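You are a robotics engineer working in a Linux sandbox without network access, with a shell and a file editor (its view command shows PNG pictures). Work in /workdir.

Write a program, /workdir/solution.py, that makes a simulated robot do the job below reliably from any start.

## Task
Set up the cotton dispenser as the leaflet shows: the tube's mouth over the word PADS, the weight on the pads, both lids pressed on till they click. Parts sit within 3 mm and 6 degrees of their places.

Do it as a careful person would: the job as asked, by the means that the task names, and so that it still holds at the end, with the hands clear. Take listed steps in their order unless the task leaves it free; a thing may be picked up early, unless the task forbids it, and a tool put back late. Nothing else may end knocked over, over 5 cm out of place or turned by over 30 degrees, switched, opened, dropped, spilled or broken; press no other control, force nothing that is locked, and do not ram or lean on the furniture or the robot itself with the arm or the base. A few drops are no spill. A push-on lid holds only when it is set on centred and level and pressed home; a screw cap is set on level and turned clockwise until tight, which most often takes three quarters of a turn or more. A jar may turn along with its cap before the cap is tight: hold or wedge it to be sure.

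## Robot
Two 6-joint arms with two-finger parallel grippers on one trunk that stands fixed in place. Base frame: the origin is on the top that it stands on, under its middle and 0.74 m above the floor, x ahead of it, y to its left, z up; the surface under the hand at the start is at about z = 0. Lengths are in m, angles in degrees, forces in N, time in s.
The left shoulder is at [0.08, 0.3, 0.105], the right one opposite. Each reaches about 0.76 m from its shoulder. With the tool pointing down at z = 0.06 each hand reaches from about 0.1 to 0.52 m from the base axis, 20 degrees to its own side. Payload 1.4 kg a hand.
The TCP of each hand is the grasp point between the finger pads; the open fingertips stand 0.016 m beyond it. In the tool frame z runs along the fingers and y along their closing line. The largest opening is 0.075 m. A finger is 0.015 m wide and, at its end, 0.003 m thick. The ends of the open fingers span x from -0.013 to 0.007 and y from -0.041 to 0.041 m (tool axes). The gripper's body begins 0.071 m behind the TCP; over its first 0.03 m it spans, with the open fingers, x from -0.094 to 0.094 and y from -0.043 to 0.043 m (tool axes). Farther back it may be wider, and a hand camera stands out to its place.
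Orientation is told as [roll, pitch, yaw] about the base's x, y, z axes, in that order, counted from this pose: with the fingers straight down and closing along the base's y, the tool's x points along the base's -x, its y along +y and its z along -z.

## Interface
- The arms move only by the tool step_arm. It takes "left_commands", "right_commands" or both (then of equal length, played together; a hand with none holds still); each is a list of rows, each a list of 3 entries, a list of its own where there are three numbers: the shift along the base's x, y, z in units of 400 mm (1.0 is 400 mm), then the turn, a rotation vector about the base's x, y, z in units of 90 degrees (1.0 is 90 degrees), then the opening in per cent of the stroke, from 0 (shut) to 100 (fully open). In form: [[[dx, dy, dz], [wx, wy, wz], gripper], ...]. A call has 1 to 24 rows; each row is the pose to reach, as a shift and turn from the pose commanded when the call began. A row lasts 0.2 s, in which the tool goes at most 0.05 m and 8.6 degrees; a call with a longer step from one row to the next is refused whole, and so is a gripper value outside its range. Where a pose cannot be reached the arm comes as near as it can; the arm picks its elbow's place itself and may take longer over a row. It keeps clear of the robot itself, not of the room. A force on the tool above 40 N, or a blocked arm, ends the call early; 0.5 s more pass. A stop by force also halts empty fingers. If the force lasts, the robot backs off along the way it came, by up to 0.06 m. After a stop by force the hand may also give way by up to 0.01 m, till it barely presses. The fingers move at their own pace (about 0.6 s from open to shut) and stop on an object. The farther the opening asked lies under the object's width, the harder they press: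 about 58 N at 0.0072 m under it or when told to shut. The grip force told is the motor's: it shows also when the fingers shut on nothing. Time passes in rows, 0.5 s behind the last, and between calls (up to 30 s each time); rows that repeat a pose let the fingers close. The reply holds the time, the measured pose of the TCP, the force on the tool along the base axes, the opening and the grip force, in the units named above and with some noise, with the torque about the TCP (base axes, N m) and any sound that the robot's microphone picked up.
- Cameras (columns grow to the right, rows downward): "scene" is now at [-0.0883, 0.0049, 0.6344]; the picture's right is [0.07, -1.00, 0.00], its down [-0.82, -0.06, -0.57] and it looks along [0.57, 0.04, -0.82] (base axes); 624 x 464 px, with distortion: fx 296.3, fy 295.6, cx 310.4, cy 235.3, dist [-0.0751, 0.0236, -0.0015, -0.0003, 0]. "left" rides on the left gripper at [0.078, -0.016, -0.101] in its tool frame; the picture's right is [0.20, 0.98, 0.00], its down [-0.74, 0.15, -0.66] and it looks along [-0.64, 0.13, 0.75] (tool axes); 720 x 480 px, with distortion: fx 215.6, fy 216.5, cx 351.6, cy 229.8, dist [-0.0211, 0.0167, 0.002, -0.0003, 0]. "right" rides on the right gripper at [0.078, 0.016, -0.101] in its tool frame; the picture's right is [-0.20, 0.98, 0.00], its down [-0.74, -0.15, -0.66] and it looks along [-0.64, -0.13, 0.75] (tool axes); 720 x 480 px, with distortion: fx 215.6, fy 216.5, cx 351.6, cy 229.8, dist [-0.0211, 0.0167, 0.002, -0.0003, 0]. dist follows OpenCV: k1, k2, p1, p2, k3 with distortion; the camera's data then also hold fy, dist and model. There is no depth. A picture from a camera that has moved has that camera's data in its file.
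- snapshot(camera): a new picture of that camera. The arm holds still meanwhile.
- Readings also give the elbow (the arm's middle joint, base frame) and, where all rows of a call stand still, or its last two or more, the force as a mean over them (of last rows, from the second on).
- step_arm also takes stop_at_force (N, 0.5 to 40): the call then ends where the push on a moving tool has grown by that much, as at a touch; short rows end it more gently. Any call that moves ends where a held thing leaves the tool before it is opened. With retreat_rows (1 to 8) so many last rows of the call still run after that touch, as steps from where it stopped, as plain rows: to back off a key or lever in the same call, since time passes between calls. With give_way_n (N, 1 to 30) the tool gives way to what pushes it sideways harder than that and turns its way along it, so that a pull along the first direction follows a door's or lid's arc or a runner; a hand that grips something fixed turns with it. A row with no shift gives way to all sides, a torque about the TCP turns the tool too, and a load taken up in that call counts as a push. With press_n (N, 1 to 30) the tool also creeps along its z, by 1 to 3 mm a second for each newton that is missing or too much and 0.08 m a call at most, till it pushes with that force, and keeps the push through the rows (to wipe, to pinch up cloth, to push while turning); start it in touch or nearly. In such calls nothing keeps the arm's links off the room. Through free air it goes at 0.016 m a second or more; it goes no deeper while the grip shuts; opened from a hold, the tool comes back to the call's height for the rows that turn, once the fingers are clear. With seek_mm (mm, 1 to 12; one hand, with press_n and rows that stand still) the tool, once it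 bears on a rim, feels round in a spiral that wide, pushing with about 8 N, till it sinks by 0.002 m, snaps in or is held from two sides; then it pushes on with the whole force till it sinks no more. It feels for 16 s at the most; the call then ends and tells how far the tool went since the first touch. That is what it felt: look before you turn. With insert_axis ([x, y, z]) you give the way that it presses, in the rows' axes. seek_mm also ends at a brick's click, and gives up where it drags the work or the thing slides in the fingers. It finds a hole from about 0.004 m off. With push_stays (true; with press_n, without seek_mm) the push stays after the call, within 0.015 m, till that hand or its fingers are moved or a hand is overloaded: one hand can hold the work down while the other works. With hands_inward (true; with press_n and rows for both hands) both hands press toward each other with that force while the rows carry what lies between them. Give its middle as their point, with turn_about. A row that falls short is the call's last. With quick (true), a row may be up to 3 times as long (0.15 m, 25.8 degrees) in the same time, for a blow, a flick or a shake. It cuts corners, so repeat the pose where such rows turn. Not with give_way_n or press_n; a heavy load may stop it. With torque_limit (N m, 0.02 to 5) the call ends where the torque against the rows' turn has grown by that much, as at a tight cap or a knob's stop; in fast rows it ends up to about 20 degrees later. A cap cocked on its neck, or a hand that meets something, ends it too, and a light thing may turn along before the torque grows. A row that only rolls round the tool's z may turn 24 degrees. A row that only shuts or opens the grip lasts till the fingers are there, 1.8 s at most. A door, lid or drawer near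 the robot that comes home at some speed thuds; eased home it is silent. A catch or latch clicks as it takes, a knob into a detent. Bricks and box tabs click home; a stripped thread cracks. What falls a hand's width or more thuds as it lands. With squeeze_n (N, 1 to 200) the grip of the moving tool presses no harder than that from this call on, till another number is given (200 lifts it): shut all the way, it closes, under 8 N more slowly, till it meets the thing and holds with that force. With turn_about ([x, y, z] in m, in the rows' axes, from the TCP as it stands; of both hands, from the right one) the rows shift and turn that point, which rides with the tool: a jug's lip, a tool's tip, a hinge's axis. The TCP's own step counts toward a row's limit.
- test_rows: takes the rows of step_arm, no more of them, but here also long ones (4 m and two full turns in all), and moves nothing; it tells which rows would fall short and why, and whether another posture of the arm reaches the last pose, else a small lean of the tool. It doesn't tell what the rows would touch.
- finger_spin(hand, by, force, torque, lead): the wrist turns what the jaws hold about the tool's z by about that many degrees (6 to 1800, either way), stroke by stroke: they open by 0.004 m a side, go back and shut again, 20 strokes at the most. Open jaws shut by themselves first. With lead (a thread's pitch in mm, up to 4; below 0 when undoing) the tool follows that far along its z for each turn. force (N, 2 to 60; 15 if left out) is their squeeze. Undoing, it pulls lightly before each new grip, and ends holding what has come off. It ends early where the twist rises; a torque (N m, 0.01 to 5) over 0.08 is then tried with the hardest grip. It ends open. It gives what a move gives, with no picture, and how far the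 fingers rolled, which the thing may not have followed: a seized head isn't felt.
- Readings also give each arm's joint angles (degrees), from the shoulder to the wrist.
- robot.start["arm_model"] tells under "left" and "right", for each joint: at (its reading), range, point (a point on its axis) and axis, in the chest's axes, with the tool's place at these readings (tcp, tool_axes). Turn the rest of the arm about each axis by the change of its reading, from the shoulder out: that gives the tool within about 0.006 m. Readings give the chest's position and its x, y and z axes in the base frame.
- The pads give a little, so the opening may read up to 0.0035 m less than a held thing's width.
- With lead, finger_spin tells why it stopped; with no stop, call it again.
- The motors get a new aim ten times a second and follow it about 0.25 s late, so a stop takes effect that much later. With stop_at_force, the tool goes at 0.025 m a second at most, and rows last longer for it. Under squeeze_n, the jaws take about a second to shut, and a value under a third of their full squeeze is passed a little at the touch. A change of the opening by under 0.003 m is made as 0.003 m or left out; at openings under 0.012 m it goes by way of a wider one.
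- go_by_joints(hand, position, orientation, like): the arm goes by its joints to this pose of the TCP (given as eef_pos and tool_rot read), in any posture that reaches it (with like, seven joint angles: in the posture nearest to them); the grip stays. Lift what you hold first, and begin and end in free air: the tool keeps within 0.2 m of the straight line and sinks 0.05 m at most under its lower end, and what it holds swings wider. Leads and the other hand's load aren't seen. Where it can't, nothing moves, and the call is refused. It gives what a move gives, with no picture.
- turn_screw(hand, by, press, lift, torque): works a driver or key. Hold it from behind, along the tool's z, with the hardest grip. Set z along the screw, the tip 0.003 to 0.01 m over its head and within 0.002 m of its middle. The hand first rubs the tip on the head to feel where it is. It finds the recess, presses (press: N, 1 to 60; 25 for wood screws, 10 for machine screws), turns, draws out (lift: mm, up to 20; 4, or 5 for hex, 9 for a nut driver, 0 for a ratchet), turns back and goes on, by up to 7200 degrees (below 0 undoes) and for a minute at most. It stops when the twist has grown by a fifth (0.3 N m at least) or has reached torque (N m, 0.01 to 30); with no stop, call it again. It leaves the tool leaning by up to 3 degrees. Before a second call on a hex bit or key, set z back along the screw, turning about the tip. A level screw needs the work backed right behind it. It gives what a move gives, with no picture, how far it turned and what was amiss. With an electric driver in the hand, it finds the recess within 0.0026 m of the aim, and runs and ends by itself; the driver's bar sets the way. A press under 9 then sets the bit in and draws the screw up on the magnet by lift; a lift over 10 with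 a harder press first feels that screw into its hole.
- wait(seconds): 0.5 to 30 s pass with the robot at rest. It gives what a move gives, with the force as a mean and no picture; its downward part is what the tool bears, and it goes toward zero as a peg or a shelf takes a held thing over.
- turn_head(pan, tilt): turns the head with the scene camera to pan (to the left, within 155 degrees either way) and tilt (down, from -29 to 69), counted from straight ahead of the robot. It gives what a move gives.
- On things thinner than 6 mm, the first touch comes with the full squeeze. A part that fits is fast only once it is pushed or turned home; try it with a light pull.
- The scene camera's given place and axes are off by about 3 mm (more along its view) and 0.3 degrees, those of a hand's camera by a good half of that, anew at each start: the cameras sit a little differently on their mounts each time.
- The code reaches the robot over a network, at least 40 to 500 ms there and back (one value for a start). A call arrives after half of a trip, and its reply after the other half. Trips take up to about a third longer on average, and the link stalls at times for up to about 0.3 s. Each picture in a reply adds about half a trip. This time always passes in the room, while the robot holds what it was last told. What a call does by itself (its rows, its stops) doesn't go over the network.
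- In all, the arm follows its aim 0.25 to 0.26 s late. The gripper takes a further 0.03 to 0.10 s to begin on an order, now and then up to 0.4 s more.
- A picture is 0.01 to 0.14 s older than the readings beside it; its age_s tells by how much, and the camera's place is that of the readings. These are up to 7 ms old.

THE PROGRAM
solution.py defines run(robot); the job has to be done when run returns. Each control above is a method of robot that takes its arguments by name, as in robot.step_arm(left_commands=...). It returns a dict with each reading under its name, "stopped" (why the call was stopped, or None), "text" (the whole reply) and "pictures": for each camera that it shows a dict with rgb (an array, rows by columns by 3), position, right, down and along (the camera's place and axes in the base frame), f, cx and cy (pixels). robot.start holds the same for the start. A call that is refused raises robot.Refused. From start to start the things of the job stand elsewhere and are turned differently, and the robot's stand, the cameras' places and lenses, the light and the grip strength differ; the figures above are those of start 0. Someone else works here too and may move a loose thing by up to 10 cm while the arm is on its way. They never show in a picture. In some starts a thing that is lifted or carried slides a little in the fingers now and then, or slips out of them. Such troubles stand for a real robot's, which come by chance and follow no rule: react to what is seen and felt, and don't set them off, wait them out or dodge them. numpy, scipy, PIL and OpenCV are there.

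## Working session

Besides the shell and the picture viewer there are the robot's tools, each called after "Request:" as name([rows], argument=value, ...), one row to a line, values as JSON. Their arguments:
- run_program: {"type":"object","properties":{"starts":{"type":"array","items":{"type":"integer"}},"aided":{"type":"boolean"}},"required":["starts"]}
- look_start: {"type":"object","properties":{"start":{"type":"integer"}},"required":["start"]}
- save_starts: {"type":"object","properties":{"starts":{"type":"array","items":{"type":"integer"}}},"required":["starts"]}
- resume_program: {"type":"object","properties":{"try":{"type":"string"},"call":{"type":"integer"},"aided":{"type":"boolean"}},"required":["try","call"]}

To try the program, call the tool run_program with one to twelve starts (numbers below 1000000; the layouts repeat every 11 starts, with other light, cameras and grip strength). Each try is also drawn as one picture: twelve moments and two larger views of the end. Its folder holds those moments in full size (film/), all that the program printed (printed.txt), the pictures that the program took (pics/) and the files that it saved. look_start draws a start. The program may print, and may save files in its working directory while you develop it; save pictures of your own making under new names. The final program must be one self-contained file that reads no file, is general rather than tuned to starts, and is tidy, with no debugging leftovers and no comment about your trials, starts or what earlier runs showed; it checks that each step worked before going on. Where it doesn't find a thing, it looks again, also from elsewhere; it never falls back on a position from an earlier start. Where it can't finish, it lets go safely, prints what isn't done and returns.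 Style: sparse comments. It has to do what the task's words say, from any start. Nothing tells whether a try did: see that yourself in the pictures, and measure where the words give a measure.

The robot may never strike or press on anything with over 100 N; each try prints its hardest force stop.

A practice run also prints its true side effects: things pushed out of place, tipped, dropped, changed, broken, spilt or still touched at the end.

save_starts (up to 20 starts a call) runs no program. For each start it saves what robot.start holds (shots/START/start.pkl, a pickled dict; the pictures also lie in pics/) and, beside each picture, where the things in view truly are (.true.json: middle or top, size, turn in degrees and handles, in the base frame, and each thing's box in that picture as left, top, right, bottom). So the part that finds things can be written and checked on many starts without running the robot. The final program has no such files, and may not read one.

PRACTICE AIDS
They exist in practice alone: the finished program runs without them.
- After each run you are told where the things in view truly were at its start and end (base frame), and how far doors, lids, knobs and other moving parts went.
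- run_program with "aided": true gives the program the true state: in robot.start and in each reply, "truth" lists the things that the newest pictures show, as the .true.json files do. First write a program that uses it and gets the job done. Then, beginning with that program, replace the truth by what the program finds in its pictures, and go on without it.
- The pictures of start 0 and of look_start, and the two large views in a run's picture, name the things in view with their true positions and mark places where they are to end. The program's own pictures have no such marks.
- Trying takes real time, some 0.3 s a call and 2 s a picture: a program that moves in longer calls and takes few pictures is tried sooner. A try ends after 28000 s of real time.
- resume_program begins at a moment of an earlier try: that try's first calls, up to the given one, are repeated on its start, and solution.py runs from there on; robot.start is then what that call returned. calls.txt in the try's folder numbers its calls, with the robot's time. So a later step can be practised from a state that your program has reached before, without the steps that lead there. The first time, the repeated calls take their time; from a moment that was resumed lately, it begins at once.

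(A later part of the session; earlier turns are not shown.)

```bash
cd /workdir; cat src/h_*.py src/i_*.py
```

```text
# ---------------------------------------------------------------- looking

RESTING = sigmas(10, 0.25, 0.1, 12)
LYING = sigmas(10, 1, 1.5, 12)
PROPPED = sigmas(10, 4, 7, 12)
BACK_OF_TABLE = np.array([[0.42, -0.75], [0.7, 0.45]])
MODEL_ERROR = np.diag(sigmas(0.12, 0.2, 0.1, 0.15) ** 2)


def stances(part):
    if part in LEAFLETS:
        return [upright(0, 0, 0, a * DEG) @ LEAFLET_STANCE for a in range(-108, -71, 3)]
    step = {BLOCK: 6, TUBE: 30, TONER: 30}.get(part, 11.25) * DEG
    return [upright(0, 0, 0, a) for a in np.arange(0, max(part.period - 0.01, 0.01), step)]


def fallen_stances(part, propped):
    """How a dropped part may come to rest: fallen over, and also propped on something if asked."""
    low = part.height < 0.04
    poses = [raised(T, BLOCK.height) for T in stances(part)[::2]] * propped
    for lean in np.r_[part.leans / DEG, ((15,) if low else (70, 110) if part is TONER else (70,)) * propped].round():
        period = {90: 180, 180: 90}.get(lean, 360) if part in TWO_ENDED else 360
        poses += [upright(0, 0, 0, a * DEG) @ part.leaning(lean * DEG) for a in range(0, period, 24 if low else 12)]
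    return poses


def freedom(part, T):
    """How far a part that seems to rest at T may be off that pose."""
    if part in LEAFLETS:
        return sigmas(10, 5, 2, 3)
    if T[2, 3] < MM:
        return RESTING
    return LYING if np.abs(lean_of(T) - part.leans).min() < 3 * DEG else PROPPED


def end_for_end(part):
    return frame(UP * part.height, spin(0, np.pi))


class Sight:
    """Takes pictures and feeds what they show to the filter."""

    def __init__(self, robot, world, arms):
        self.robot, self.world, self.arms = robot, world, arms

    def take(self, camera):
        return self.prepare(View(camera, self.robot.snapshot(camera=camera)['pictures'][camera]))

    def prepare(self, view):
        world = self.world
        if view.name == 'scene':
            world.told['scene'] = view.told
        else:
            self.arms[view.name].sync(view.told @ inv(world.told[view.name]))
        back = inv(world.pose(view.name))
        around = unit(np.array([d for d in product((-1, 0, 1), repeat=3) if any(d)]))
        for hand, arm in self.arms.items():
            view.cover(apply(back, np.vstack([ROOTS[hand] - UP * dz + around * 0.042 for dz in (0, 0.075)])))
            if hand == view.name:
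                for hull in gripper_hulls(arm.width):
                    view.cover(apply(back @ world.pose(arm.tool), hull))
            else:
                centres, radii = balls(hand, (arm.q + world.offset(hand))[None], arm.width)
                for centre, radius in zip(centres[0], radii):
                    view.cover(apply(back @ world.stand(hand), centre + around * max(0.8 * radius, 0.012)))
        return view

    def find_fingers(self, view):
        """Calibrates a hand camera against the fingers in its picture."""
        arm = self.arms[view.name]
        M, H = self.world.relative(view.name, arm.tool)
        fit = view.fit(finger_shape(arm.width), M, H @ self.world.cov @ H.T + MODEL_ERROR, masked=False)
        if fit and fit.quality > 0.6:
            self.world.update(H, fit.info, fit.pull, MODEL_ERROR)

    def find_line(self, view, axis, span, mix, half):
        """Where a line on the table that stands out in the colour mix crosses an axis, or None."""
        far, along = np.arange(*span, 0.003), np.arange(-0.05, 0.55, 0.005)
        P = np.zeros((len(far), len(along), 3))
        P[..., axis], P[..., 1 - axis] = far[:, None], along
        P = apply(inv(self.world.pose(view.name)), P)
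        uv = view.project(P)
        tone = np.where(view.shows(P, uv), np.log(view.sample(uv) + 1) @ mix, np.nan)
        ridge = tone[half:-half] - np.maximum(tone[:-2 * half], tone[2 * half:])
        ridge = np.nan_to_num(ridge.clip(-0.1, 0.15)).mean(1)
        return far[half + ridge.argmax()] if ridge.max() > 0.015 else None

    def screens(self, view, part):
        back = inv(self.world.pose(view.name))
        return [(other.screen, back @ self.world.pose(other)) for other in self.world.parts()
                if other is not part and (other.shape.solids or other is not part.home)]

    def share(self, view, part, M):
        """How much of the part's outline nothing hides."""
        shape = part.shape_at(self.world.pose(view.name) @ M)
        return len(view.outline(shape, M, self.screens(view, part))) / max(len(view.outline(shape, M, framed=False)), 1)

    def observe(self, view, part, slack=None):
        """Whether the part shows where it is believed to be; None if the picture can't tell.

        slack is the covariance of a disturbance that it may or may not have met.
        """
        world, screens, shape = self.world, self.screens(view, part), part.shape_at(self.world.pose(part))
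        M, H = world.relative(view.name, part)
        share, fixed = self.share(view, part, M), part is BLOCK or isinstance(world.parent[part], Part)
        if share < (0.12 if fixed else 0.6 if view.name == 'scene' else 0.3):
            return None
        prior = H @ world.cov @ H.T + 4 * MODEL_ERROR
        fit = view.fit(shape, M, prior, screens)
        if slack is not None and not (fixed and fit and fit.quality > 0.4):
            loose = view.fit(shape, M, prior + slack, screens)
            if loose and loose.quality > shape.proof and (
                    not fit or loose.quality > fit.quality + 0.04 or fit.strain > 14):
                world.loosen(part, slack)
                fit = loose
        if not fit or fit.quality < 0.7 * shape.proof or fit.strain > 40:
            return False
        if fit.quality < shape.proof:
            return None
        world.update(H, fit.info, fit.pull, MODEL_ERROR * max(1.0, (np.linalg.norm(M[:3, 3]) / 0.2) ** 2))
        return True

    def shortlist(self, part, poses):
        """The first few poses that differ, cut through nothing, and touch something if they need a prop."""
        others = [(other.body, inv(self.world.pose(other))) for other in self.world.parts() if other is not part]
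        kept = []
        for T in poses:
            if len(kept) < 12 and sum(np.linalg.norm((T - K)[:3, 3]) + abs(T - K)[2, 2] / 10 < 0.02 for K in kept) < 2:
                gap = min((depth_into(body, apply(back @ T, part.hull)).min() for body, back in others), default=1)
                if part not in STEPS or -0.009 < gap < (0.012 if freedom(part, T) is PROPPED else 9):
                    kept.append(T)
        return kept

    def candidates(self, view, part, poses, area):
        """Scores and poses of the part's fits to what other parts don't explain, best first."""
        world, camera, covered = self.world, self.world.pose(view.name), view.covered.copy()
        view.covered |= view.stale
        for other in world.parts():
            if other is not part and (other is not BLOCK or all(freedom(part, T) is not PROPPED for T in poses)):
                view.cover(apply(inv(camera) @ world.pose(other), other.hull), 1)
        found = []
        for rank, T in enumerate(self.shortlist(part, view.scan(part, camera, poses, area))):
            shape, M = part.shape_at(T, True), inv(camera) @ T
            A = adjoint(frame(UP * part.height / 2, T[:3, :3].T))
            prior = A * sigmas(4, 4, max(0.7, freedom(part, T)[3] / DEG), 12 if part in STEPS else 3) ** 2 @ A.T
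            fit = view.fit(shape, M, prior) if rank < 5 else view.refine(shape, M, prior, M)
            if fit and fit.count > 20:
                seen, whole = (view.outline(shape, fit.pose, framed=f)[:, 11].sum() + 1 for f in (True, False))
                score = (view.support(shape, fit.pose) + 2 * fit.quality * seen) / 3 / max(seen, 0.7 * whole)
                found.append((score - 0.003 * fit.strain - max(shape.proof - 0.05, 0.3), T))
        view.covered = covered
        return sorted(found, key=lambda f: -f[0])

    def face(self, view, part):
        """Tries the part in all poses with the same outline; True if it fits better in another one."""
        T, M = self.world.pose(part), self.world.relative(view.name, part)[0]
        turns = upright(0, 0, 0, np.arange(-12, 348, 6) * DEG if part in (TUBE, TONER) else np.zeros(5))
        if part in (TUBE, JAR) and lean_of(T) > 45 * DEG:
            turns = np.r_[turns, turns @ end_for_end(part)]
        support = [view.support(part.shape, M @ turn, 0.4 * (part is not JAR)) for turn in turns]
        if 'L' in globals() and len(support) in (10, 120): L('    flip %.1f %.1f' % (max(support[:len(support) // 2]), max(support[len(support) // 2:])))
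        if max(support) > max(support[:5]) + 2:
            self.enter(view, part, T @ turns[np.argmax(support)])
            return True
        return False

    def enter(self, view, part, T):
        self.world.put(part, T, np.zeros(6))
        self.world.loosen(part, self.world.jolt(part, freedom(part, T), part.height / 2))
        return self.observe(view, part)

    def search(self, view, part, poses, area, shunned=()):
        """Looks for the part on the table, and enters it if it is found."""
        before = self.world.save()
        for score, T in self.candidates(view, part, poses, area):
            if score > 0 and all(np.hypot(*(T[:2, 3] - spot)) > 0.012 for spot in shunned):
                if self.enter(view, part, T):
                    self.face(view, part)
                    return True
                self.world.restore(before)
        return False


# ---------------------------------------------------------------- planning

PARKED = np.array([0, -38, -8, -50, 0, 0]) * DEG
YAWS = np.arange(0, 360, 7.5) * DEG
TILTS = np.r_[-60:-10:10, -10:66:5] * DEG
ATTITUDES = pointing(YAWS[None, :], TILTS[:, None])
CLUTTER = ((0.03, 0.035), (0.17, 0.125))  # what stands beyond the tape: how far from it, how high
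REGRASP = 3.0
Transfer = namedtuple('Transfer', 'cost arm grip grasp turn spot')


def grasps(grip):
    """Tool poses in the part's frame, by tilt and yaw, with the finger pads on its axis."""
    height = grip.tip + (6 * np.cos(TILTS) + 5.5 * np.abs(np.sin(TILTS))) * MM
    axes = pointing(YAWS[None, :], TILTS[:, None] + grip.slant)
    return frame(UP * height[:, None, None] - axes[..., 2] * 10 * MM, axes)


def gape(width):
    return min(width + 24 * MM, STROKE)


def hover(part):
    """How far above its grasp the hand is clear of the part."""
    return part.height - part.grip.tip + 0.025


def sunk(part):
    """Height of the part's foot in its home when the fingers let go; wide grips can't follow it in."""
    return max(part.seat[2, 3], part.entry - part.grip.tip + (-15 if part is WEIGHT else 3) * MM)


def depth_into(body, P):
    """Signed distance of points from a part's solids."""
    best = np.inf
    for hx, hy, z0, z1 in body:
        x, y, z = np.abs(P[..., 0]), np.abs(P[..., 1]), np.abs(P[..., 2] - (z0 + z1) / 2) - (z1 - z0) / 2
        d = np.array([x - hx, y - hy, z] if hy else [np.hypot(x, y) - hx, z])
        best = np.minimum(best, np.linalg.norm(d.clip(0), axis=0) + np.minimum(d.max(0), 0))
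    return best


class Planner:
    """Chooses postures and ways that keep clear of everything known."""

    def __init__(self, world, arms):
        self.world, self.arms, self.wall, self.tape = world, arms, 0.7, -0.55
        self.whim, self.dice = 0.0, np.random.default_rng(0)  # so that a failed grasp isn't tried for ever

    def table(self, past_tape=0.005):
        return np.array([[0.06, self.tape - past_tape], [0.62, self.wall]])

    def clearance(self, hand, q, width, ignore=(), load=None):
        """Least distance for each posture; load holds the points of a carried part in the tool frame."""
        world = self.world
        P, radii = balls(hand, q + world.offset(hand), width)
        P = apply(world.stand(hand), P)
        if load is not None:
            P, radii = np.concatenate([apply(world.reach(hand, q), load), P], 1), np.r_[np.zeros(len(load)), radii]
        gaps = [P[..., 2] + 0.01, self.wall - P[..., 1], np.hypot(P[..., 0], P[..., 1]) - 0.045]
        for part in world.parts():
            if part not in ignore and world.parent[part] != (hand, 'tool'):
                gaps.append(depth_into(part.body, apply(inv(world.pose(part)), P)))
        other = next(side for side in SIDES if side != hand)
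        centres, sizes = balls(other, PARKED[None], STROKE)
        gaps += [np.linalg.norm(P - c, axis=-1) - r - 0.04 for c, r in zip(centres[0, :-2:3], sizes[:-2:3])]
        gaps.append(depth_into([(0.062, 0, -0.2, 0.07), (0.045, 0.12, -0.2, -0.03)], P - ROOTS[other]))
        gaps += [np.hypot((P[..., 1] - self.tape + far).clip(0), (P[..., 2] - high).clip(0)) + 0.01 for far, high in CLUTTER]
        return (np.min(gaps, 0) - radii).min(1)

    def cost(self, hand, poses, width, ignore=(), lifts=(0,)):
        """How awkward each tool pose is, with the ways straight up from it; inf if it won't do."""
        q = self.world.aim(hand, raised(poses.reshape(-1, 4, 4), np.array(lifts)[:, None]))
        slack = leeway(q).min(0)
        able = (slack > 2.5 * DEG) & (q[..., 2].min(0) > -60 * DEG)
        cost = np.full(len(slack), np.inf)
        if able.any():
            gap = np.min([self.clearance(hand, level[able], width, ignore) for level in q], 0)
            room = np.min([elbow_room(hand, level[able], width) for level in q], 0)
            cost[able] = (((q[0, able, 4:] / [50 * DEG, 70 * DEG]) ** 2).sum(1)
                          + (q[0, able, 1].clip(0) / (55 * DEG)) ** 4
                          + ((q[:, able, 2].min(0) + 40 * DEG).clip(None, 0) / (10 * DEG)) ** 2
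                          + ((10 * DEG - slack[able]).clip(0) / (3.5 * DEG)) ** 2
                          + np.where(room > 2 * MM, ((0.016 - room).clip(0) / 0.004) ** 2, np.inf)
                          + np.where(gap > 2 * MM, ((0.022 - gap).clip(0) / 0.005) ** 2, np.inf))
        return cost.reshape(poses.shape[:-2])

    def blindness(self, hand, poses, point, ignore):
        """A cost for each tool pose from which other parts stand in the camera's view of the point."""
        world = self.world
        eyes = (poses @ world.told[hand])[..., :3, 3]
        share = np.linspace(0.3, 0.7, 5).reshape(-1, *[1] * (eyes.ndim - 1))
        P = eyes + share[..., None] * (point - eyes)
        free = [(depth_into(part.body, apply(inv(world.pose(part)), P)) / share).min(0)
                for part in world.parts() if part not in ignore]
        return ((0.06 - np.min(free, 0, initial=1)).clip(0) / 0.02) ** 2

    def transfer(self, part, start, spot=None):
        """The best way to take the part, in one grasp, from start to a spot on the table or else home."""
        grip, clear = part.grip_at(start), hover(part)
        G, goal, rise, ignore = grasps(grip), spot, clear, [part]
        if spot is None:
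            goal = self.world.pose(part.home) @ upright(*part.seat[:2, 3], sunk(part))
            rise = max(clear, part.entry - sunk(part) + 0.015)
            ignore += [part.home] * (part.home is not BLOCK)
        step = max(1, round(part.period / YAWS[1]))
        bias = ((TILTS - 15 * DEG) / (12 * DEG if part is WEIGHT else 20 * DEG)) ** 2
        options = []
        for hand, arm in self.arms.items():
            take = self.cost(hand, start @ G, gape(grip.width), [part], (0, clear / 2, clear))
            give = self.cost(hand, goal @ G, grip.width + 8 * MM, ignore, (0, clear / 2, rise))
            for cost, T in ((take, start), (give, goal)):
                cost[np.abs((T @ G)[..., 2, 1]) > (0.1 if lean_of(T) > 30 * DEG else 0.4)] = np.inf
            take += self.blindness(hand, start @ G, apply(start, UP * part.height / 2), [part, BLOCK])
            if spot is None:
                entry = raised(goal, part.entry - sunk(part))
                give += self.blindness(hand, entry @ G, entry[:3, 3], [part, part.home, BLOCK, PADS, WEIGHT, BUDS])
            if part is TONER:
                take += (((G @ self.world.told[hand])[..., 1, 3] - 0.02).clip(0) / 0.025) ** 2
            take += self.whim * self.dice.random(len(TILTS))[:, None] + self.whim * self.dice.random()
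            for t, k in product(range(len(TILTS)), range(step if part.period != 90 * DEG else 1)):
                i, j = (k + step * cost[t, k::step].argmin() for cost in (take, give))
                options.append(Transfer(bias[t] + take[t, i] + give[t, j], arm, grip, G[t, i], YAWS[j] - YAWS[i], spot))
        return min(options, key=lambda option: option.cost)

    def free_spots(self, part, grip, turns):
        """Poses on the table, clear of the other parts, in which the grip can leave the part."""
        world = self.world
        P = np.array(list(product(np.arange(0.2, 0.46, 0.04), np.arange(self.tape + 0.06, self.wall - 0.1, 0.04), [0.01])))
        room = np.min([depth_into(other.body, apply(inv(world.pose(other)), P))
                       for other in world.parts() if other is not part], 0)
        P = P[room > 0.04 + (max(part.radius, part.height / 2) if grip.lean else part.radius)]
        return np.array([upright(x, y, 0, yaw) @ part.leaning(grip.lean) for x, y, _ in P for yaw in turns])

    def next_move(self, part):
        """The transfer home, or one to a spot from which that is handier."""
        start = self.world.pose(part)
        best = self.transfer(part, start)
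        if lean_of(start) > 45 * DEG:
            best = best._replace(cost=np.inf)
        least, grip = best.cost - REGRASP, best.grip
        turns = YAWS[::12] if grip.lean or part.period > np.pi else YAWS[:12:6] if part.period else [0]
        for spot in self.free_spots(part, grip, turns):
            detour = 3 * np.linalg.norm((spot - start)[:2, 3])
            if detour + 0.3 < least:
                first = self.transfer(part, start, spot)
                total = detour + first.cost
                if total < least and not grip.lean:
                    total += self.transfer(part, spot).cost
                if total < least:
                    best, least = first, total
        if np.isinf(best.cost):
            raise Trouble(f'no arm can bring the {part.name} to its place')
        return best

    def rest_for(self, arm, part):
        """A spot on the table where the arm can put down the part as it holds it."""
        spots = self.free_spots(part, arm.hold, YAWS[::3])
        far = np.linalg.norm(spots[:, :2, 3] - self.world.pose(part)[:2, 3], axis=1)
        hold = self.world.value[part]
        return self.best([arm.hand], spots @ inv(hold), gape(arm.width), [part], (0, 0.03), lambda hand: 5 * far)[1] @ hold

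    def best(self, hands, poses, width, ignore=(), lifts=(0,), bias=lambda hand: 0):
        """The handiest arm and pose among the tool poses."""
        costs = np.array([(self.cost(hand, poses, width, ignore, lifts) + bias(hand)).ravel() for hand in hands])
        h, i = np.unravel_index(costs.argmin(), costs.shape)
        if np.isinf(costs[h, i]):
            raise Trouble('no arm reaches the place')
        return self.arms[list(hands)[h]], poses.reshape(-1, 4, 4)[i]

    def viewpoint(self, hands, point, ignore=()):
        """An arm and a pose from which its camera sees a point on the table."""
        far = (np.array([[0.175], [0.11]]) / np.cos(TILTS))[..., None]
        poses = frame(point - ATTITUDES[..., 2] * far[..., None], ATTITUDES)
        bias = ((TILTS[:, None] - 10 * DEG) / (25 * DEG)) ** 2 + ((far - 0.175) / 0.05) ** 2
        bias = bias + self.whim * np.cos(YAWS - self.dice.choice(YAWS))
        return self.best(hands, poses, STROKE, bias=lambda hand: bias + self.blindness(hand, poses, point, [BLOCK, *ignore]))

    def line(self, arm, T):
        """Postures along the straight way to a tool pose."""
        start = self.world.pose(arm.tool)
        way = untwist(inv(start) @ T)
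        path = self.world.aim(arm.hand, np.array([start @ twist(way * t) for t in np.linspace(0.125, 1, 8)]))
        if leeway(path).min() < min(0.0, leeway(arm.q) - DEG):
            raise Trouble(f'the {arm.hand} arm has no straight way to its goal')
        return path

    def via(self, hand, q, height, band=(0, 1)):
        """A posture like q with the tool at the given height, drawn into a band round the shoulder."""
        T = forward(hand, q)
        out = (T[:3, 3] - ROOTS[hand]) * [1, 1, 0]
        point = ROOTS[hand] * [1, 1, 0] + unit(out) * np.clip(np.linalg.norm(out), *band) + UP * height
        leans = spin(2, q[0]) @ spin(1, -np.arange(0, 60, 2) * DEG) @ spin(2, -q[0])
        postures = inverse(hand, frame(point, leans @ T[:3, :3]))
        able = leeway(postures) > 4 * DEG
        return postures[able.argmax()] if able.any() else q

    def route(self, arm, goal):
        """Postures along a way to the goal posture."""
        world, hand = self.world, arm.hand
        if leeway(goal) < 0:
            raise Trouble(f'the goal is beyond the reach of the {hand} arm')
        load = arm.load() and apply(world.value[arm.load()], arm.load().hull)
        heights = forward(hand, np.array([arm.q, goal]))[:, 2, 3]
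        ways = [[arm.q, goal]]
        for rise, band in product((0.02, 0.05, 0.08, 0.12, 0.16, 0.21), ((0, 1), (0.22, 0.4), (0.25, 0.3))):
            stops = [self.via(hand, q, max(z, heights.min() + rise), band) for q, z in zip(ways[0], heights)]
            ways.append([arm.q, *stops, goal])
        rated = []
        for stops in ways:
            path = np.vstack([np.linspace(a, b, int(np.abs(b - a).max() / (2.5 * DEG)) + 2)[1:]
                              for a, b in zip(stops, stops[1:])])
            T = world.reach(hand, path)
            low = apply(T, TIP[None] if load is None else load)[..., 2].min(1)
            gap = np.minimum(self.clearance(hand, path, arm.width, load=load), elbow_room(hand, path, arm.width) + 0.002)
            length = np.linalg.norm(np.diff(T[:, :3, 3], axis=0), axis=1).sum()
            if gap.min() > min(0.006, gap[0] - 0.002, gap[-1] - 0.002):
                risk = 300 * ((0.035 - gap).clip(0) ** 2).sum() + 50 * ((0.05 - low).clip(0) ** 2).sum()
                rated.append((length + risk, path))
        for _, path in sorted(rated, key=lambda way: way[0])[:8]:
            if arm.can_reach(path[::-(len(path) // 8 + 1)][::-1]):
                return path
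        raise Trouble(f'the {hand} arm finds no free way')
```

```bash
cd /workdir; cat src/j_*.py src/k_*.py src/l_*.py
```

```text
# ---------------------------------------------------------------- moving the hands

class Hands:
    """Moves a tool, or the part in it, to poses of the filter's world. One arm is out at a time."""

    SCATTER = np.array([0.09, 0, 0.3, 0.2, 0.08, 0.15]) * DEG

    def __init__(self, world, arms, planner):
        self.world, self.arms, self.planner = world, arms, planner

    def park(self, but=None):
        for arm in self.arms.values():
            if arm is not but and np.abs(arm.q - PARKED).max() > 5 * DEG:
                arm.follow(self.planner.route(arm, PARKED), 0.04)

    def travel(self, arm, T):
        self.park(but=arm)
        arm.follow(self.planner.route(arm, self.world.aim(arm.hand, T)), 0.025 if arm.load() else 0.035)

    def slide(self, arm, T, free=True):
        arm.follow(self.planner.line(arm, T), 0.012 if free else 0.006, free)

    def rise(self, arm, height):
        z = arm.pose[2, 3]
        arm.follow([self.planner.via(arm.hand, arm.q, z + height * t) for t in (0.25, 0.5, 0.75, 1)], 0.012)

    def miss(self, arm, key, goal):
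        """How far the tool or the held part is from the goal, and how each joint would move it."""
        T = self.world.pose(key)
        J = jacobian(arm.hand, arm.q + self.world.offset(arm.hand), (inv(self.world.pose(arm.tool)) @ T)[:3, 3])
        return np.r_[(goal - T)[:3, 3], rotvec(goal[:3, :3] @ T[:3, :3].T)], J

    def trim(self, arm, key, goal, tolerance, lenience=1.3):
        """Sets the other joints so that the shoulder alone leads to the goal. True if they were set."""
        for stroke in range(8):
            error, J = self.miss(arm, key, goal)
            weigh = (np.eye(6) - np.outer(J[:, 1] / J[2, 1], np.eye(6)[2])) / tolerance[:, None]
            error, J = weigh @ error, weigh @ J
            worst = max(np.hypot(*error[:2]), np.hypot(*error[3:5]), abs(error[5]))
            if worst < (0.8 + 0.1 * stroke if stroke else lenience):
                break
            options = []
            for joints in (list(c) for n in range(1, 6) for c in combinations((0, 2, 3, 4, 5), n)):
                turn, A = np.zeros(6), J[:, joints]
                turn[joints] = np.linalg.solve(A.T @ A + np.eye(len(joints)) / (3 * DEG) ** 2, A.T @ error)
                left = np.r_[error - J @ turn, turn / (3 * DEG)]
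                options.append((left @ left + 0.3 * np.linalg.norm(A * self.SCATTER[joints]), turn))
            turn = min(options, key=lambda option: option[0])[1]
            arm.stroke(arm.q + turn, (turn != 0) * np.where(arm.heading, arm.heading, 1))
        return stroke == 0

    def lower(self, arm, key, goal, slack):
        """Turns the shoulder till the goal's height is near or something bears; gives the rest."""
        for extra in (0.1 * DEG, 0.35 * DEG, 0.6 * DEG):
            error, J = self.miss(arm, key, goal)
            if -error[2] > slack:
                arm.bow(error[2] / J[2, 1] + extra)
        return -self.miss(arm, key, goal)[0][2]


# ---------------------------------------------------------------- keeping track of the parts

NUDGED = sigmas(4, 0.1, 0.05, 4)
SLIPPED = np.array([1.2 * MM, 0.2 * MM, 1.2 * MM, 0.4 * DEG, 3 * DEG, 0.4 * DEG])
SEARCH_ORDER = (BLOCK, TONER, BUDS, ROUND_LID, SQUARE_LID, PADS, TUBE, JAR, WEIGHT)


class Scout:
    """Finds the parts, and finds them again when they have moved."""

    def __init__(self, robot, world, sight, planner, hands):
        self.robot, self.world, self.sight, self.planner, self.hands = robot, world, sight, planner, hands
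        self.shunned = {part: [] for part in SEARCH_ORDER}  # places where a find did not bear a closer look
        self.lost = {}  # where a part was when it dropped or vanished
        self.backdrops = []  # scene pictures from before that
        self.sure = set()  # seen again from close by
        self.plain = set()  # not too faint for the scene camera

    def slack(self, part):
        """Covariance of what may have happened to the part unnoticed."""
        world = self.world
        if world.parent[part] is None:
            return world.jolt(part, NUDGED)
        if world.parent[part] is part.home:
            return world.jolt(part, sigmas(1.5, min(12, (part.entry - part.seat[2, 3]) / MM / 2), 3, 3))
        A = adjoint(inv(world.value[part]) @ frame(TIP / 2))
        return A * SLIPPED ** 2 @ A.T + world.jolt(part, sigmas(0, 0.3 * (part.height - part.grip.tip) / MM, 0, 2))

    def sees(self, view, part):
        seen = self.sight.observe(view, part, self.slack(part))
        far = np.linalg.norm(self.world.middle(part) - self.world.pose(view.name)[:3, 3])
        telling = far < 0.34 or (view.name == 'scene' and part in self.plain)
        if seen and view.name == 'scene':
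            self.plain.add(part)
        elif seen and far < (0.5 if part in (*LIDS, BUDS, TONER) else 0.36):
            self.sure.add(part)
        return seen if seen or telling else None

    def doubt(self, part):
        self.sure.discard(part)
        self.plain.discard(part)

    def search(self, view, part, area):
        self.doubt(part)
        poses = stances(part)
        if part in self.lost and part is not BLOCK:
            poses += fallen_stances(part, bool(view.stale.any() or self.planner.whim))
        return self.sight.search(view, part, poses, area, self.shunned[part] * (view.name == 'scene'))

    def track(self, view, part):
        """Like sees, for a loose part; if it is gone, it is looked for round about."""
        seen = self.sees(view, part)
        if seen is False:
            middle = self.world.middle(part)
            if part in self.sure:
                self.lost[part] = middle
            self.search(view, part, np.clip(middle[:2] + [[-0.12], [0.12]], *self.planner.table(0.05)))
        return seen

    def loose_parts(self):
        return [part for part in SEARCH_ORDER if part in self.world.value and self.world.parent[part] is None]

    def review(self, camera):
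        view = self.sight.take(camera)
        for part in self.loose_parts():
            self.track(view, part)
        return view

    def view_of(self, point, hands=SIDES, ignore=()):
        arm, T = self.planner.viewpoint(hands, np.r_[point[:2], 0], ignore)
        arm.grip(STROKE)
        self.hands.travel(arm, T)
        return self.review(arm.hand)

    def look(self, arm, part):
        """Updates the block, the part and its home from the hand's camera; whether the part shows."""
        world, view = self.world, self.sight.take(arm.hand)
        if self.sees(view, BLOCK) is False and self.track(self.sight.take('scene'), BLOCK) is False:
            raise Trouble('the block has moved')
        if world.parent[part] is not None:
            if part.home is not BLOCK:
                self.sight.observe(view, part.home)
            return self.sees(view, part)
        seen = self.track(view, part)
        if seen is False:
            raise Trouble(f'the {part.name} is not where it was')
        if seen and lean_of(world.pose(part)) < 45 * DEG and self.sight.face(view, part):
            raise Trouble(f'the {part.name} faces another way')
        return seen

    def confirm(self, part):
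        """Takes a close look at a part in doubt, and forgets it unless it is there."""
        for _ in range(2):
            if part in self.loose_parts() and part not in self.sure:
                with suppress(Trouble):
                    view = self.view_of(self.world.middle(part), ignore=[part])
                    if part in self.sure:
                        self.sight.face(view, part)
        if part in self.loose_parts() and part not in self.sure:
            self.shunned[part] = self.shunned[part][-3:] + [self.world.pose(part)[:2, 3]]
            self.world.forget(part)
        return part in self.world.value

    def views(self, part):
        """Pictures of the table from ever more places, beginning where the part is likeliest."""
        group = STEPS[:4] if part in STEPS[:4] else STEPS[4:]
        hints = [self.world.middle(other) for other in group if other in self.world.value] or [(0.3, 0, 0)]
        near = self.lost.get(part, np.mean(hints, 0))[:2]
        self.hands.park()
        view = self.review('scene')
        for backdrop in self.backdrops * (part in self.lost):
            view.compare(backdrop)
        yield view
        points = product((0.2, 0.42), np.linspace(self.planner.tape + 0.1, self.planner.wall - 0.15, 3))
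        for point in [near] + sorted(points, key=lambda point: np.linalg.norm(point - near)):
            with suppress(Trouble):
                yield self.view_of(point)
        self.hands.park()
        for pan in (30, -30, 0):
            self.robot.turn_head(pan=pan, tilt=58)
            yield self.sight.take('scene')

    def find(self, part):
        area = self.planner.table(0.1 if part in self.lost or self.planner.whim else 0.005)
        if not self.confirm(part) and not any(self.search(view, part, area) and self.confirm(part)
                                              for view in self.views(part)):
            raise Trouble(f'the {part.name} is nowhere to be seen')

    def survey(self):
        """Maps the table, calibrates each arm on the block, and makes sure of every part."""
        sight, planner, view = self.sight, self.planner, self.sight.take('scene')
        self.backdrops = [view, view]
        planner.wall = sight.find_line(view, 1, (0.39, 0.9), -MIXES[BRIGHT], 10) or planner.wall
        planner.tape = sight.find_line(view, 1, (-0.6, 0), MIXES[BAMBOO], 6) or planner.tape
        for part in (*LEAFLETS, *SEARCH_ORDER):
            if part not in self.world.value:
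                sight.search(view, part, stances(part), BACK_OF_TABLE if part in LEAFLETS else planner.table())
        self.find(BLOCK)
        for hand in SIDES:
            self.view_of(self.world.middle(BLOCK), [hand])
        for part in STEPS[::-1]:
            self.find(part)


# ---------------------------------------------------------------- the job

class Job:
    def __init__(self, robot):
        self.robot, self.world = robot, World()
        self.arms = {hand: Arm(robot, hand, self.world) for hand in SIDES}
        self.sight = Sight(robot, self.world, self.arms)
        self.planner = Planner(self.world, self.arms)
        self.hands = Hands(self.world, self.arms, self.planner)
        self.scout = Scout(robot, self.world, self.sight, self.planner, self.hands)
        self.clicked = []

    def begin(self):
        for hand, arm in self.arms.items():
            self.sight.find_fingers(View(hand, self.robot.start['pictures'][hand]))
            lift = [self.planner.via(hand, arm.q, arm.pose[2, 3] + dz) for dz in (0.02, 0.04, 0.06, 0.08)]
            arm.follow(lift + [PARKED])
        self.persist(self.scout.survey)

    def pick(self, part, plan):
        world, hands, arm = self.world, self.hands, plan.arm

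        def grasp(lift=0.0):
            return raised(world.pose(part) @ plan.grasp, lift)

        arm.hold = plan.grip
        arm.grip(gape(arm.hold.width))
        hands.travel(arm, grasp(hover(part)))
        seen = self.scout.look(arm, part)
        hands.slide(arm, grasp(6 * MM))
        if not self.scout.look(arm, part) and not seen:
            self.scout.doubt(part)
            raise Trouble(f'the {part.name} does not show between the fingers')
        hands.trim(arm, arm.tool, grasp(), sigmas(0.9 if arm.hold.width < 0.03 else 1.4, 1, 3, 2.5))
        hands.lower(arm, arm.tool, grasp(), 2 * MM)
        arm.grip(0, part.squeeze)
        if not arm.grips():
            self.scout.doubt(part)
            raise Trouble(f'the fingers did not close on the {part.name}')
        world.attach(part, arm.tool)
        world.loosen(part, world.jolt(part, sigmas(1, 0.3, 0.7, 2), arm.hold.tip))
        self.scout.lost.pop(part, None)
        hands.rise(arm, hover(part))

    def set_down(self, arm, part, spot):
        world, hands = self.world, self.hands
        hands.travel(arm, raised(spot, 0.025) @ inv(world.value[part]))
        self.scout.look(arm, part)
        hands.slide(arm, raised(spot, 4 * MM) @ inv(world.value[part]))
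        hands.lower(arm, part, spot, MM)
        arm.grip(gape(arm.width))
        world.attach(part, None)
        world.loosen(part, world.jolt(part, sigmas(1.5, 3, 3, 2)))
        if lean_of(spot) < 60 * DEG:
            world.assume(None, part, upright(*world.pose(part)[:2, 3], 0, yaw_of(world.pose(part))), RESTING)
        hands.rise(arm, hover(part))

    def enter(self, arm, part, turn):
        """Aims the held part at its home's opening and lowers it in; False if it catches on the rim."""
        world, hands = self.world, self.hands

        def goal(height):
            return world.pose(part.home) @ upright(*part.seat[:2, 3], height, turn)

        def tool(height):
            return goal(height) @ inv(world.value[part])

        tolerance = sigmas(0.5 * part.play / MM, 1, 1.6, 0.9 if part.period == 90 * DEG else 1.8 if part.period else 8)
        hands.travel(arm, tool(part.entry + 0.015))
        for k in range(5):
            if self.scout.look(arm, part) is False:
                raise Trouble(f'the {part.name} does not show in the fingers')
            if not 2 * MM < self.level(part) - part.entry < 8 * MM:
                hands.slide(arm, tool(part.entry + 5.5 * MM))
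                hands.trim(arm, part, goal(part.entry), tolerance)
            elif hands.trim(arm, part, goal(part.entry), tolerance, 1.1 + 0.2 * k):
                break
        if hands.lower(arm, part, goal(part.entry - 4.5 * MM), 2 * MM) > 2.5 * MM:
            return False
        for height in sorted({max(sunk(part), part.entry - 0.015), sunk(part)}, reverse=True):
            if self.level(part) > height + 6 * MM:
                hands.slide(arm, tool(height), free=False)
            if hands.lower(arm, part, goal(height), 1.8 * MM) > 5 * MM:
                return False
        self.scout.look(arm, part)
        if self.level(part) > sunk(part) + 3.5 * MM:
            return False
        for k in range(4 if part is BUDS else 0):  # no wall guides the sheaf: it lands where it is let go
            if hands.trim(arm, part, goal(self.level(part)), sigmas(0.6, 1, 1.2, 30), 1 + 0.2 * k):
                break
            self.scout.look(arm, part)
        return True

    def insert(self, arm, part, turn):
        arm.heard = ''
        for _ in range(3):
            if self.enter(arm, part, turn):
                break
            self.hands.rise(arm, 0.012 + max(part.entry - self.level(part), 0))
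        else:
            raise Trouble(f'the {part.name} does not go into the {part.home.name}')
        arm.grip(part.grip.width + 8 * MM)
        self.settle(part)
        self.hands.rise(arm, max(part.height, part.entry - sunk(part)) - part.grip.tip + 0.02)
        self.scout.look(arm, part)
        if arm.heard_click():
            self.clicked.append(part)

    def settle(self, part):
        """Takes it that a part let go in its home has dropped onto its seat."""
        self.world.attach(part, part.home)
        seat = part.seat @ upright(0, 0, 0, yaw_of(self.world.value[part]))
        self.world.put(part, seat, sigmas(0.6 * part.play / MM, 1.5, 0.5, 2), part.home)

    def level(self, part):
        """Height of the part's foot in its home; infinite unless it is over the opening."""
        place = self.world.relative(part.home, part)[0][:3, 3]
        return place[2] if np.hypot(*(place - part.seat[:3, 3])[:2]) < 0.025 else np.inf

    def seated(self, part):
        if part not in self.world.value or self.world.parent[part] is not part.home:
            return False
        T = inv(part.seat) @ self.world.value[part]
        return T[2, 3] < 4 * MM and lean_of(T) < 5 * DEG and abs(wrap(yaw_of(T), part.period or DEG)) < 4.5 * DEG

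    def install(self, part):
        scout = self.scout
        for _ in range(4):
            if self.seated(part):
                return
            view = scout.review('scene')
            for other in scout.loose_parts():
                scout.confirm(other)
            scout.find(BLOCK)
            scout.find(part)
            scout.backdrops[1:] = [view]
            plan = self.planner.next_move(part)
            self.pick(part, plan)
            if plan.spot is None:
                self.insert(plan.arm, part, plan.turn)
            else:
                self.set_down(plan.arm, part, plan.spot @ upright(0, 0, 0, plan.turn))
        raise Trouble(f'the {part.name} does not sit right')

    def press(self, lid):
        """Bears down on the knob with the shut fingertips, ever harder, till the lid clicks."""
        world, hands = self.world, self.hands

        def knob():
            return apply(world.pose(lid), UP * lid.height)

        def lever(hand):
            _, joints, axes = skeleton(hand, world.aim(hand, poses))
            return (np.cross(axes, knob() - joints)[..., 3:, 2] ** 2).sum(-1) / 0.01 ** 2

        corner = np.where(TILTS > 0, -5.5, 5)[:, None, None] * MM * ATTITUDES[..., 0] + ATTITUDES @ TIP
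        poses = frame(knob() - corner, ATTITUDES)
        arm, T = self.planner.best(SIDES, poses, 0, [lid, lid.home], (0, 0.02), lever)
        T = frame(-knob()) @ T
        arm.grip(0)
        hands.travel(arm, frame(knob() + UP * 0.02) @ T)
        if not self.scout.look(arm, lid) or not self.seated(lid):
            raise Trouble(f'the {lid.name} does not lie level')
        hands.slide(arm, frame(knob() + UP * 5 * MM) @ T)
        hands.trim(arm, arm.tool, frame(knob()) @ T, sigmas(1, 1, 3, 5))
        hands.lower(arm, arm.tool, frame(knob()) @ T, 2 * MM)
        arm.heard = ''
        for push in (9, 14, 19, 24, 29):
            arm.bow(0.3 * DEG, push)
            if arm.heard_click():
                self.clicked.append(lid)
                return hands.rise(arm, 0.025)
        raise Trouble(f'the {lid.name} did not click')

    def step(self, part):
        self.install(part)
        if part in LIDS and part not in self.clicked:
            self.press(part)

    def follow_drop(self, arm, part):
        """Looks whether a part that slipped out has landed in its home; if not, it must be searched for."""
        above = self.level(part) - part.entry
        self.scout.lost[part] = self.world.middle(part)
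        self.settle(part)
        landed = above < -2 * MM
        try:
            self.hands.rise(arm, 0.04)
            arm.grip(STROKE)
            landed = (above < 0.04 and self.scout.look(arm, part)) or landed
        finally:
            if not landed:
                self.world.forget(part)

    def recover(self):
        """Frees the hands and takes them out of the way."""
        for arm in self.arms.values():
            arm.rest()
            part = arm.load()
            if part and arm.grips():
                self.hands.rise(arm, 0.02 + max(part.entry - self.level(part), 0))
                self.set_down(arm, part, self.planner.rest_for(arm, part))
            elif part:
                self.follow_drop(arm, part)
            elif arm.pose[2, 3] < 0.22:
                if arm.opening == 0 and arm.width > 3 * MM:
                    arm.grip(arm.width + 0.012)
                self.hands.rise(arm, 0.05)
        self.hands.park()

    def persist(self, action, *args, tries=12):
        for attempt in range(tries):
            try:
                self.planner.whim = 1.5 * max(attempt - 1, 0)
                if attempt:
                    self.recover()
                return action(*args)
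            except Trouble as trouble:
                print(f'Setback: {trouble}.')
                reason = trouble
        raise reason

    def work(self):
        self.begin()
        for part in STEPS:
            self.persist(self.step, part)

    def undone(self):
        return [part.name for part in STEPS if not self.seated(part) or (part in LIDS and part not in self.clicked)]


def run(robot):
    job = Job(robot)
    with suppress(Trouble):
        job.work()
    with suppress(Trouble):
        job.persist(job.recover, tries=3)
    if job.undone():
        print('Not done:', ', '.join(job.undone()) + '.')
```

```bash
cd /workdir; cat dev/build.sh dev/layer.py dev/x2.py dev/rb.py dev/o3.py dev/ed.py dev/l.sh
```

```text
#!/bin/bash
# usage: build.sh [until] [resume checkpoint] [extra file]
cd /workdir
{ cat src/*.py; echo; echo "UNTIL, RESUME = ${1:-9}, '${2:+/workdir/$2}'"; cat dev/layer.py; [ -n "$3" ] && cat $3; } > solution.py
python -c "import solution"


# ================================================================ dev layer
import pickle, time, io, traceback
np.set_printoptions(precision=2, suppress=True, linewidth=190)
ALLP = LEAFLETS + [BLOCK] + list(STEPS)
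TN = {'dispenser block': BLOCK, 'pad tube': TUBE, 'cotton pad stack': PADS, 'steel weight': WEIGHT, 'round bamboo lid': ROUND_LID, 'square bud jar': JAR, 'cotton bud sheaf': BUDS, 'square bamboo lid': SQUARE_LID, 'toner bottle': TONER}
GRIPS = [g for p in STEPS for g in p.grips]
class D: bad = 0; out = None; n = 0; t = 0; truth = {}; t0 = time.time(); recs = []; job = None; last = None; pic = None
def L(*a):
    if D.out: print(f'[{D.n} {D.t:.0f}]', *a, file=D.out, flush=True)
class Pk(pickle.Pickler):
    def persistent_id(s, o):
        if isinstance(o, Part): return ALLP.index(o)
        if isinstance(o, Grip): return 100 + GRIPS.index(o)
        if isinstance(o, Spy): return -1
class Up(pickle.Unpickler):
    robot = None
    def persistent_load(s, i): return s.robot if i < 0 else GRIPS[i - 100] if i >= 100 else ALLP[i] if i < len(ALLP) else "stub%d" % i
def dumps(o):
    f = io.BytesIO(); Pk(f).dump(o); return f.getvalue()
def loads(b, robot=None):
    u = Up(io.BytesIO(b)); u.robot = robot; return u.load()
def plain(o): return {k: v for k, v in vars(o).items() if k not in ('robot', 'world', 'arms', 'sight', 'planner', 'view', 'hands', 'scout', 'backdrops')}
def pieces(job): return dict(job=job, world=job.world, planner=job.planner, sight=job.sight, scout=job.scout, **job.arms)
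def state(job): return dumps({k: plain(o) for k, o in pieces(job).items()})
def restore(b, robot):
    job = Job.__new__(Job); job.robot = robot; job.world = World(); job.arms = {}
    for h in SIDES:
        a = job.arms[h] = Arm.__new__(Arm); a.robot, a.world = robot, job.world
    job.sight = Sight(robot, job.world, job.arms); job.planner = Planner(job.world, job.arms)
    job.hands = Hands(job.world, job.arms, job.planner); job.scout = Scout(robot, job.world, job.sight, job.planner, job.hands); job.clicked = []
    S = loads(b, robot)
    for k, o in pieces(job).items(): vars(o).update(S.get(k, {}))
    return job
class Spy:
    def __init__(s, r): s.r = r; s.start = r.start; s.Refused = r.Refused; s.note(r.start)
    def note(s, rep):
        D.t = rep.get('time_s', D.t)
        tr = rep.get('truth') or []
        for t in (tr['things'] if isinstance(tr, dict) and 'things' in tr else tr):
            if isinstance(t, dict) and t.get('name') in TN:
                p = TN[t['name']]; o = D.truth.get(p); D.truth[p] = dict(t, n=D.n)
                if o and D.job and not isinstance(D.job.world.parent.get(p), (tuple, Part)) and np.linalg.norm(np.subtract(o['centre'], t['centre'])) > .006:
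                    L('!! moved', p.name, o['centre'], t['centre'], 'tilt', t.get('tilt'), 'yaw', o['yaw'], t['yaw'])
    def __getattr__(s, name):
        def call(**kw):
            D.n += 1
            rep = getattr(s.r, name)(**kw); s.note(rep)
            if name == 'snapshot':
                D.pic = D.n
                p = dict(rep['pictures'][kw['camera']]); p['rgb'] = cv2.imencode('.png', np.asarray(p['rgb'], np.uint8))[1]
                D.recs.append(dict(n=D.n, kind='pic', cam=kw['camera'], pic=p, state=state(D.job), truth=dumps(D.truth)))
            elif name != 'test_rows':
                D.last = rep
                D.recs.append(dict(n=D.n, kind=name, kw=kw, rep={k: v for k, v in rep.items() if k not in ('pictures', 'truth')}))
                odd = [l for l in rep['text'].split('\n') if not l.startswith(('time_s', 'left_', 'right_', 'chest', 'head', 'left joints', 'right joints', 'stops so far')) and l.strip()]
                if rep['stopped'] or odd: L('!!', name, odd)
                for h, a in D.job.arms.items() if D.job else ():
                    if a.load() and abs(rep[h + '_width'] - a.width) > .25 * MM and a.opening == 0: L('!! width', a.width, rep[h + '_width'], rep[h + '_grip_force'])
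            elif 'fall short' in rep['text']: L('  short:', rep['text'][:170].replace('\n', ' '))
            return rep
        return call
def hook(cls, name):
    def deco(f):
        if hasattr(cls, name):
            orig = getattr(cls, name)
            setattr(cls, name, lambda s, *a, **k: f(lambda: orig(s, *a, **k), s, *a, **k))
    return deco
def mmdeg(v): return np.r_[v[:3] / MM, v[3:] / DEG]
def vs_truth(w, part):
    t = D.truth.get(part)
    if not t or part not in w.value: return ''
    T = w.pose(part); c = apply(T, UP * part.height / 2)
    return 'err%s %s %.1f' % ('' if t['n'] == D.pic else '(old)', ((c - t['centre']) / MM).round(1), wrap(yaw_of(T) - t.get('yaw', 0) * DEG, part.period or 1e-6) / DEG)
FITS = []
@hook(View, 'fit')
def _(go, s, *a, **k):
    f = go(); FITS.append(f); return f
@hook(Sight, 'observe')
def _(go, s, view, part, *a, **k):
    FITS.clear(); M = s.world.relative(view.name, part)[0]; R = s.world.pose(part)[:3, :3]
    r = go(); d = untwist(inv(M) @ s.world.relative(view.name, part)[0])
    L('    obs', view.name, part.name, r, ' '.join('q%.2f s%.0f n%d' % (f.quality, f.strain, f.count) if f else '-' for f in FITS), 'd', mmdeg(np.r_[R @ d[:3], R @ d[3:]]).round(1), vs_truth(s.world, part))
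    D.recs.append(dict(n=D.pic, kind='obs', part=ALLP.index(part), res=r, before=M, after=s.world.relative(view.name, part)[0], fits=[f and tuple(f) for f in FITS]))
    return r
@hook(Sight, 'search')
def _(go, s, view, part, *a, **k):
    t = time.time(); r = go(); L('  search', view.name, part.name, r, '%.1fs' % (time.time() - t), vs_truth(s.world, part)); return r
@hook(Sight, 'candidates')
def _(go, s, *a, **k):
    r = go(); L('    cands', [(round(float(c[0]), 2), *(c[1][:2, 3] * 1000).round().astype(int).tolist()) for c in r[:4]]); return r
@hook(Sight, 'find_fingers')
def _(go, s, view):
    FITS.clear(); go(); L('fingers', view.name, [f and round(f.quality, 2) for f in FITS], mmdeg(untwist(s.world.value[view.name])))
@hook(Arm, 'follow')
def _(go, s, path, *a, **k):
    go(); L('   follow', s.hand, 'to', (s.q / DEG).round(), 'miss', (s.q - path[-1]) / DEG, 'mm', ((s.pose - forward(s.hand, np.array(path[-1])))[:3, 3] / MM).round(1), 'F', s.force)
@hook(Arm, 'stroke')
def _(go, s, goal, way):
    q = s.q; go(); L('   stroke', way.astype(int), 'by', (goal - q) / DEG, 'miss', (s.q - goal) / DEG)
@hook(Arm, 'bow')
def _(go, s, angle, push=0):
    q = s.q; go(); L('   bow %.2f push %.0f' % (angle / DEG, push), 'moved', (s.q - q) / DEG, 'F', s.force)
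@hook(Arm, 'grip')
def _(go, s, *a, **k):
    go(); L('   grip', a, 'width %.1f' % (s.width / MM), D.last[s.hand + '_grip_force'])
@hook(Hands, 'trim')
def _(go, s, arm, key, goal, *a, **k):
    def e():
        e, J = s.miss(arm, key, goal); r = e - J[:, 1] * e[2] / J[2, 1]; r[2] = e[2]; return mmdeg(r)
    e0 = e(); r = go(); L('  trim', e0, '->', e()); return r
@hook(Hands, 'lower')
def _(go, s, arm, key, goal, *a, **k):
    r = go(); L('  lower rest', mmdeg(-s.miss(arm, key, goal)[0])); return r
for nm in ('pick', 'insert', 'press', 'step', 'recover', 'set_down'):
    @hook(Job, nm)
    def _(go, s, *a, nm=nm, **k):
        part = next((x for x in a if isinstance(x, Part)), None)
        if nm == 'recover':
            D.bad += 1; open(f'ck_{D.n}.pkl', 'wb').write(state(s))
            if D.bad > getattr(D, "most", 7): raise KeyboardInterrupt
        L('==', nm, part and part.name, 'real %.0fs' % (time.time() - D.t0))
        if nm == 'step':
            open(f'ck_{D.n}.pkl', 'wb').write(state(s))
            if STEPS.index(part) >= UNTIL: raise KeyboardInterrupt
        try: r = go()
        except Trouble as t: L('TROUBLE', nm, t); raise
        if nm in ('insert', 'press') and part in D.truth and BLOCK in D.truth:
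            b = D.truth[BLOCK]; t = D.truth[part]
            L('== true in block', (spin(2, -b['yaw'] * DEG) @ (np.array(t['centre']) - b['centre']) / MM).round(1), 'yaw', round(wrap((t.get('yaw', 0) - b['yaw']) * DEG, part.period or 1e-6) / DEG, 1), 'est in home', mmdeg(untwist(s.world.value[part])) if part in s.world.value else None)
        return r
_run, _init = run, Job.__init__
def run(robot):
    D.out = open('out.txt', 'w'); spy = Spy(robot)
    def init(s, r):
        if RESUME:
            vars(s).update(vars(restore(open(RESUME, 'rb').read(), spy))); Job.begin = lambda s: s.recover() if any(a.load() for a in s.arms.values()) else None; D.n = int(RESUME.split('_')[-1][:-4])
        else: _init(s, r)
        D.job = s
    Job.__init__ = init
    try: _run(spy)
    except KeyboardInterrupt: pass
    except Exception: L(traceback.format_exc()); print(traceback.format_exc()[-600:])
    finally:
        L('END real %.0fs' % (time.time() - D.t0)); pickle.dump(D.recs, open('log.pkl', 'wb'))

# ---- practice drops (dev only)
class X: rng = None; todo = None; armed = None; collect = False; share = 1.0; only = None
def x_init(job):
    if X.rng is None:
        X.rng = np.random.default_rng(int(np.asarray(job.robot.start['pictures']['scene']['rgb']).sum()) % 100003 if 'scene' in job.robot.start.get('pictures', {}) else 1)
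        X.todo = [p for p in STEPS if X.rng.random() < (0.5 if p in (TUBE, JAR) and X.collect else X.share) and (not X.only or p in X.only)]
        L('drops planned', [p.name for p in X.todo])
@hook(Hands, 'travel')
def _(go, s, arm, T):
    x_init(D.job); part = arm.load()
    if part not in X.todo: return go()
    X.todo.remove(part); s.park(but=arm)
    path = s.planner.route(arm, s.world.aim(arm.hand, T))
    k = max(1, int(len(path) * X.rng.uniform(0.3, 0.97)))
    orig = arm.rows
    def rows(poses):
        r = orig(poses)
        for row in r[arm.hand + '_commands'][-7:]: row[2] = min(100., 100 * (arm.hold.width + 0.008) / STROKE)
        return r
    if k > 12: arm.follow(path[:k - 12], 0.025)
    arm.rows = rows
    try: arm.follow(path[max(k - 12, 0):k], 0.025)
    except Trouble as t: L('drop trouble', t)
    del arm.rows
    L('!! DROPPED', part.name, 'from', (s.world.pose(part)[:3, 3] / MM).round())
    for _ in range(2): arm.play([arm.command] * 2)
    raise Trouble('practice drop')
exec(open('/workdir/dev/base.py').read())
UNTIL,RESUME=9,''
exec(open('/workdir/dev/layer.py').read())
def recs(run): return pickle.load(open(glob.glob(f'/workdir/runs/{run}*/log.pkl')[0],'rb'))
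def view_of(r):
    p=dict(r['pic']);p['rgb']=cv2.imdecode(p['rgb'],1);return View(r['cam'],p)
def job_at(r):
    j=restore(r['state'],None)
    for a in j.arms.values(): a.can_reach=lambda q:True
    return j
# o3.py cols run:n[:part] ... whole pictures with cover and true spot
exec(open('dev/rb.py').read())
tiles=[];C={}
for a in sys.argv[2:]:
    run,n,*k=a.split(':');n=int(n);run=run.replace('_','_start');R=C[run]=C.get(run) or pickle.load(open(f'runs/{run}/log.pkl','rb'))
    r=next(r for r in R if r['kind']=='pic' and r['n']==n);j=job_at(r);v=j.sight.prepare(view_of(r))
    back=inv(j.world.pose(v.name))
    im=draw(v,[(p.shape_at(j.world.pose(p)),back@j.world.pose(p)) for p in j.world.parts()],s=.82,crop=False,r=4)
    for p,t in loads(r['truth']).items():
        if k and p.name.startswith(k[0]): cv2.circle(im,tuple((v.project(apply(back,np.array(t['centre'])))*.82).astype(int)),28,(0,255,0),1)
    cv2.putText(im,a+' '+v.name,(3,14),0,.5,(0,255,0));tiles.append(im)
sheet(tiles,int(sys.argv[1]))
def sub(name,*pairs):
    import glob
    p=glob.glob(f'/workdir/src/{name}*.py')[0] if '/' not in name else '/workdir/'+name
    s=open(p).read()
    for a,b in zip(pairs[::2],pairs[1::2]):
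        assert s.count(a)==1,(p,s.count(a),a)
        s=s.replace(a,b)
    open(p,'w').write(s)
#!/bin/bash
# l.sh run from to [exclude regex] [width]
awk -v a=$2 -v b=$3 '{n=substr($1,2)+0} n>=a && n<=b' /workdir/runs/$1/out.txt | grep -v "stroke\|obs scene\|cands${4:+\\|$4}" | sed 's/  */ /g; s/\[ /[/g; s/ \]/]/g; s/^\[\([0-9]*\) [0-9]*\]/\1/; s/-0\. /0 /g; s/ 0\. / 0 /g' | cut -c1-${5:-125}
```

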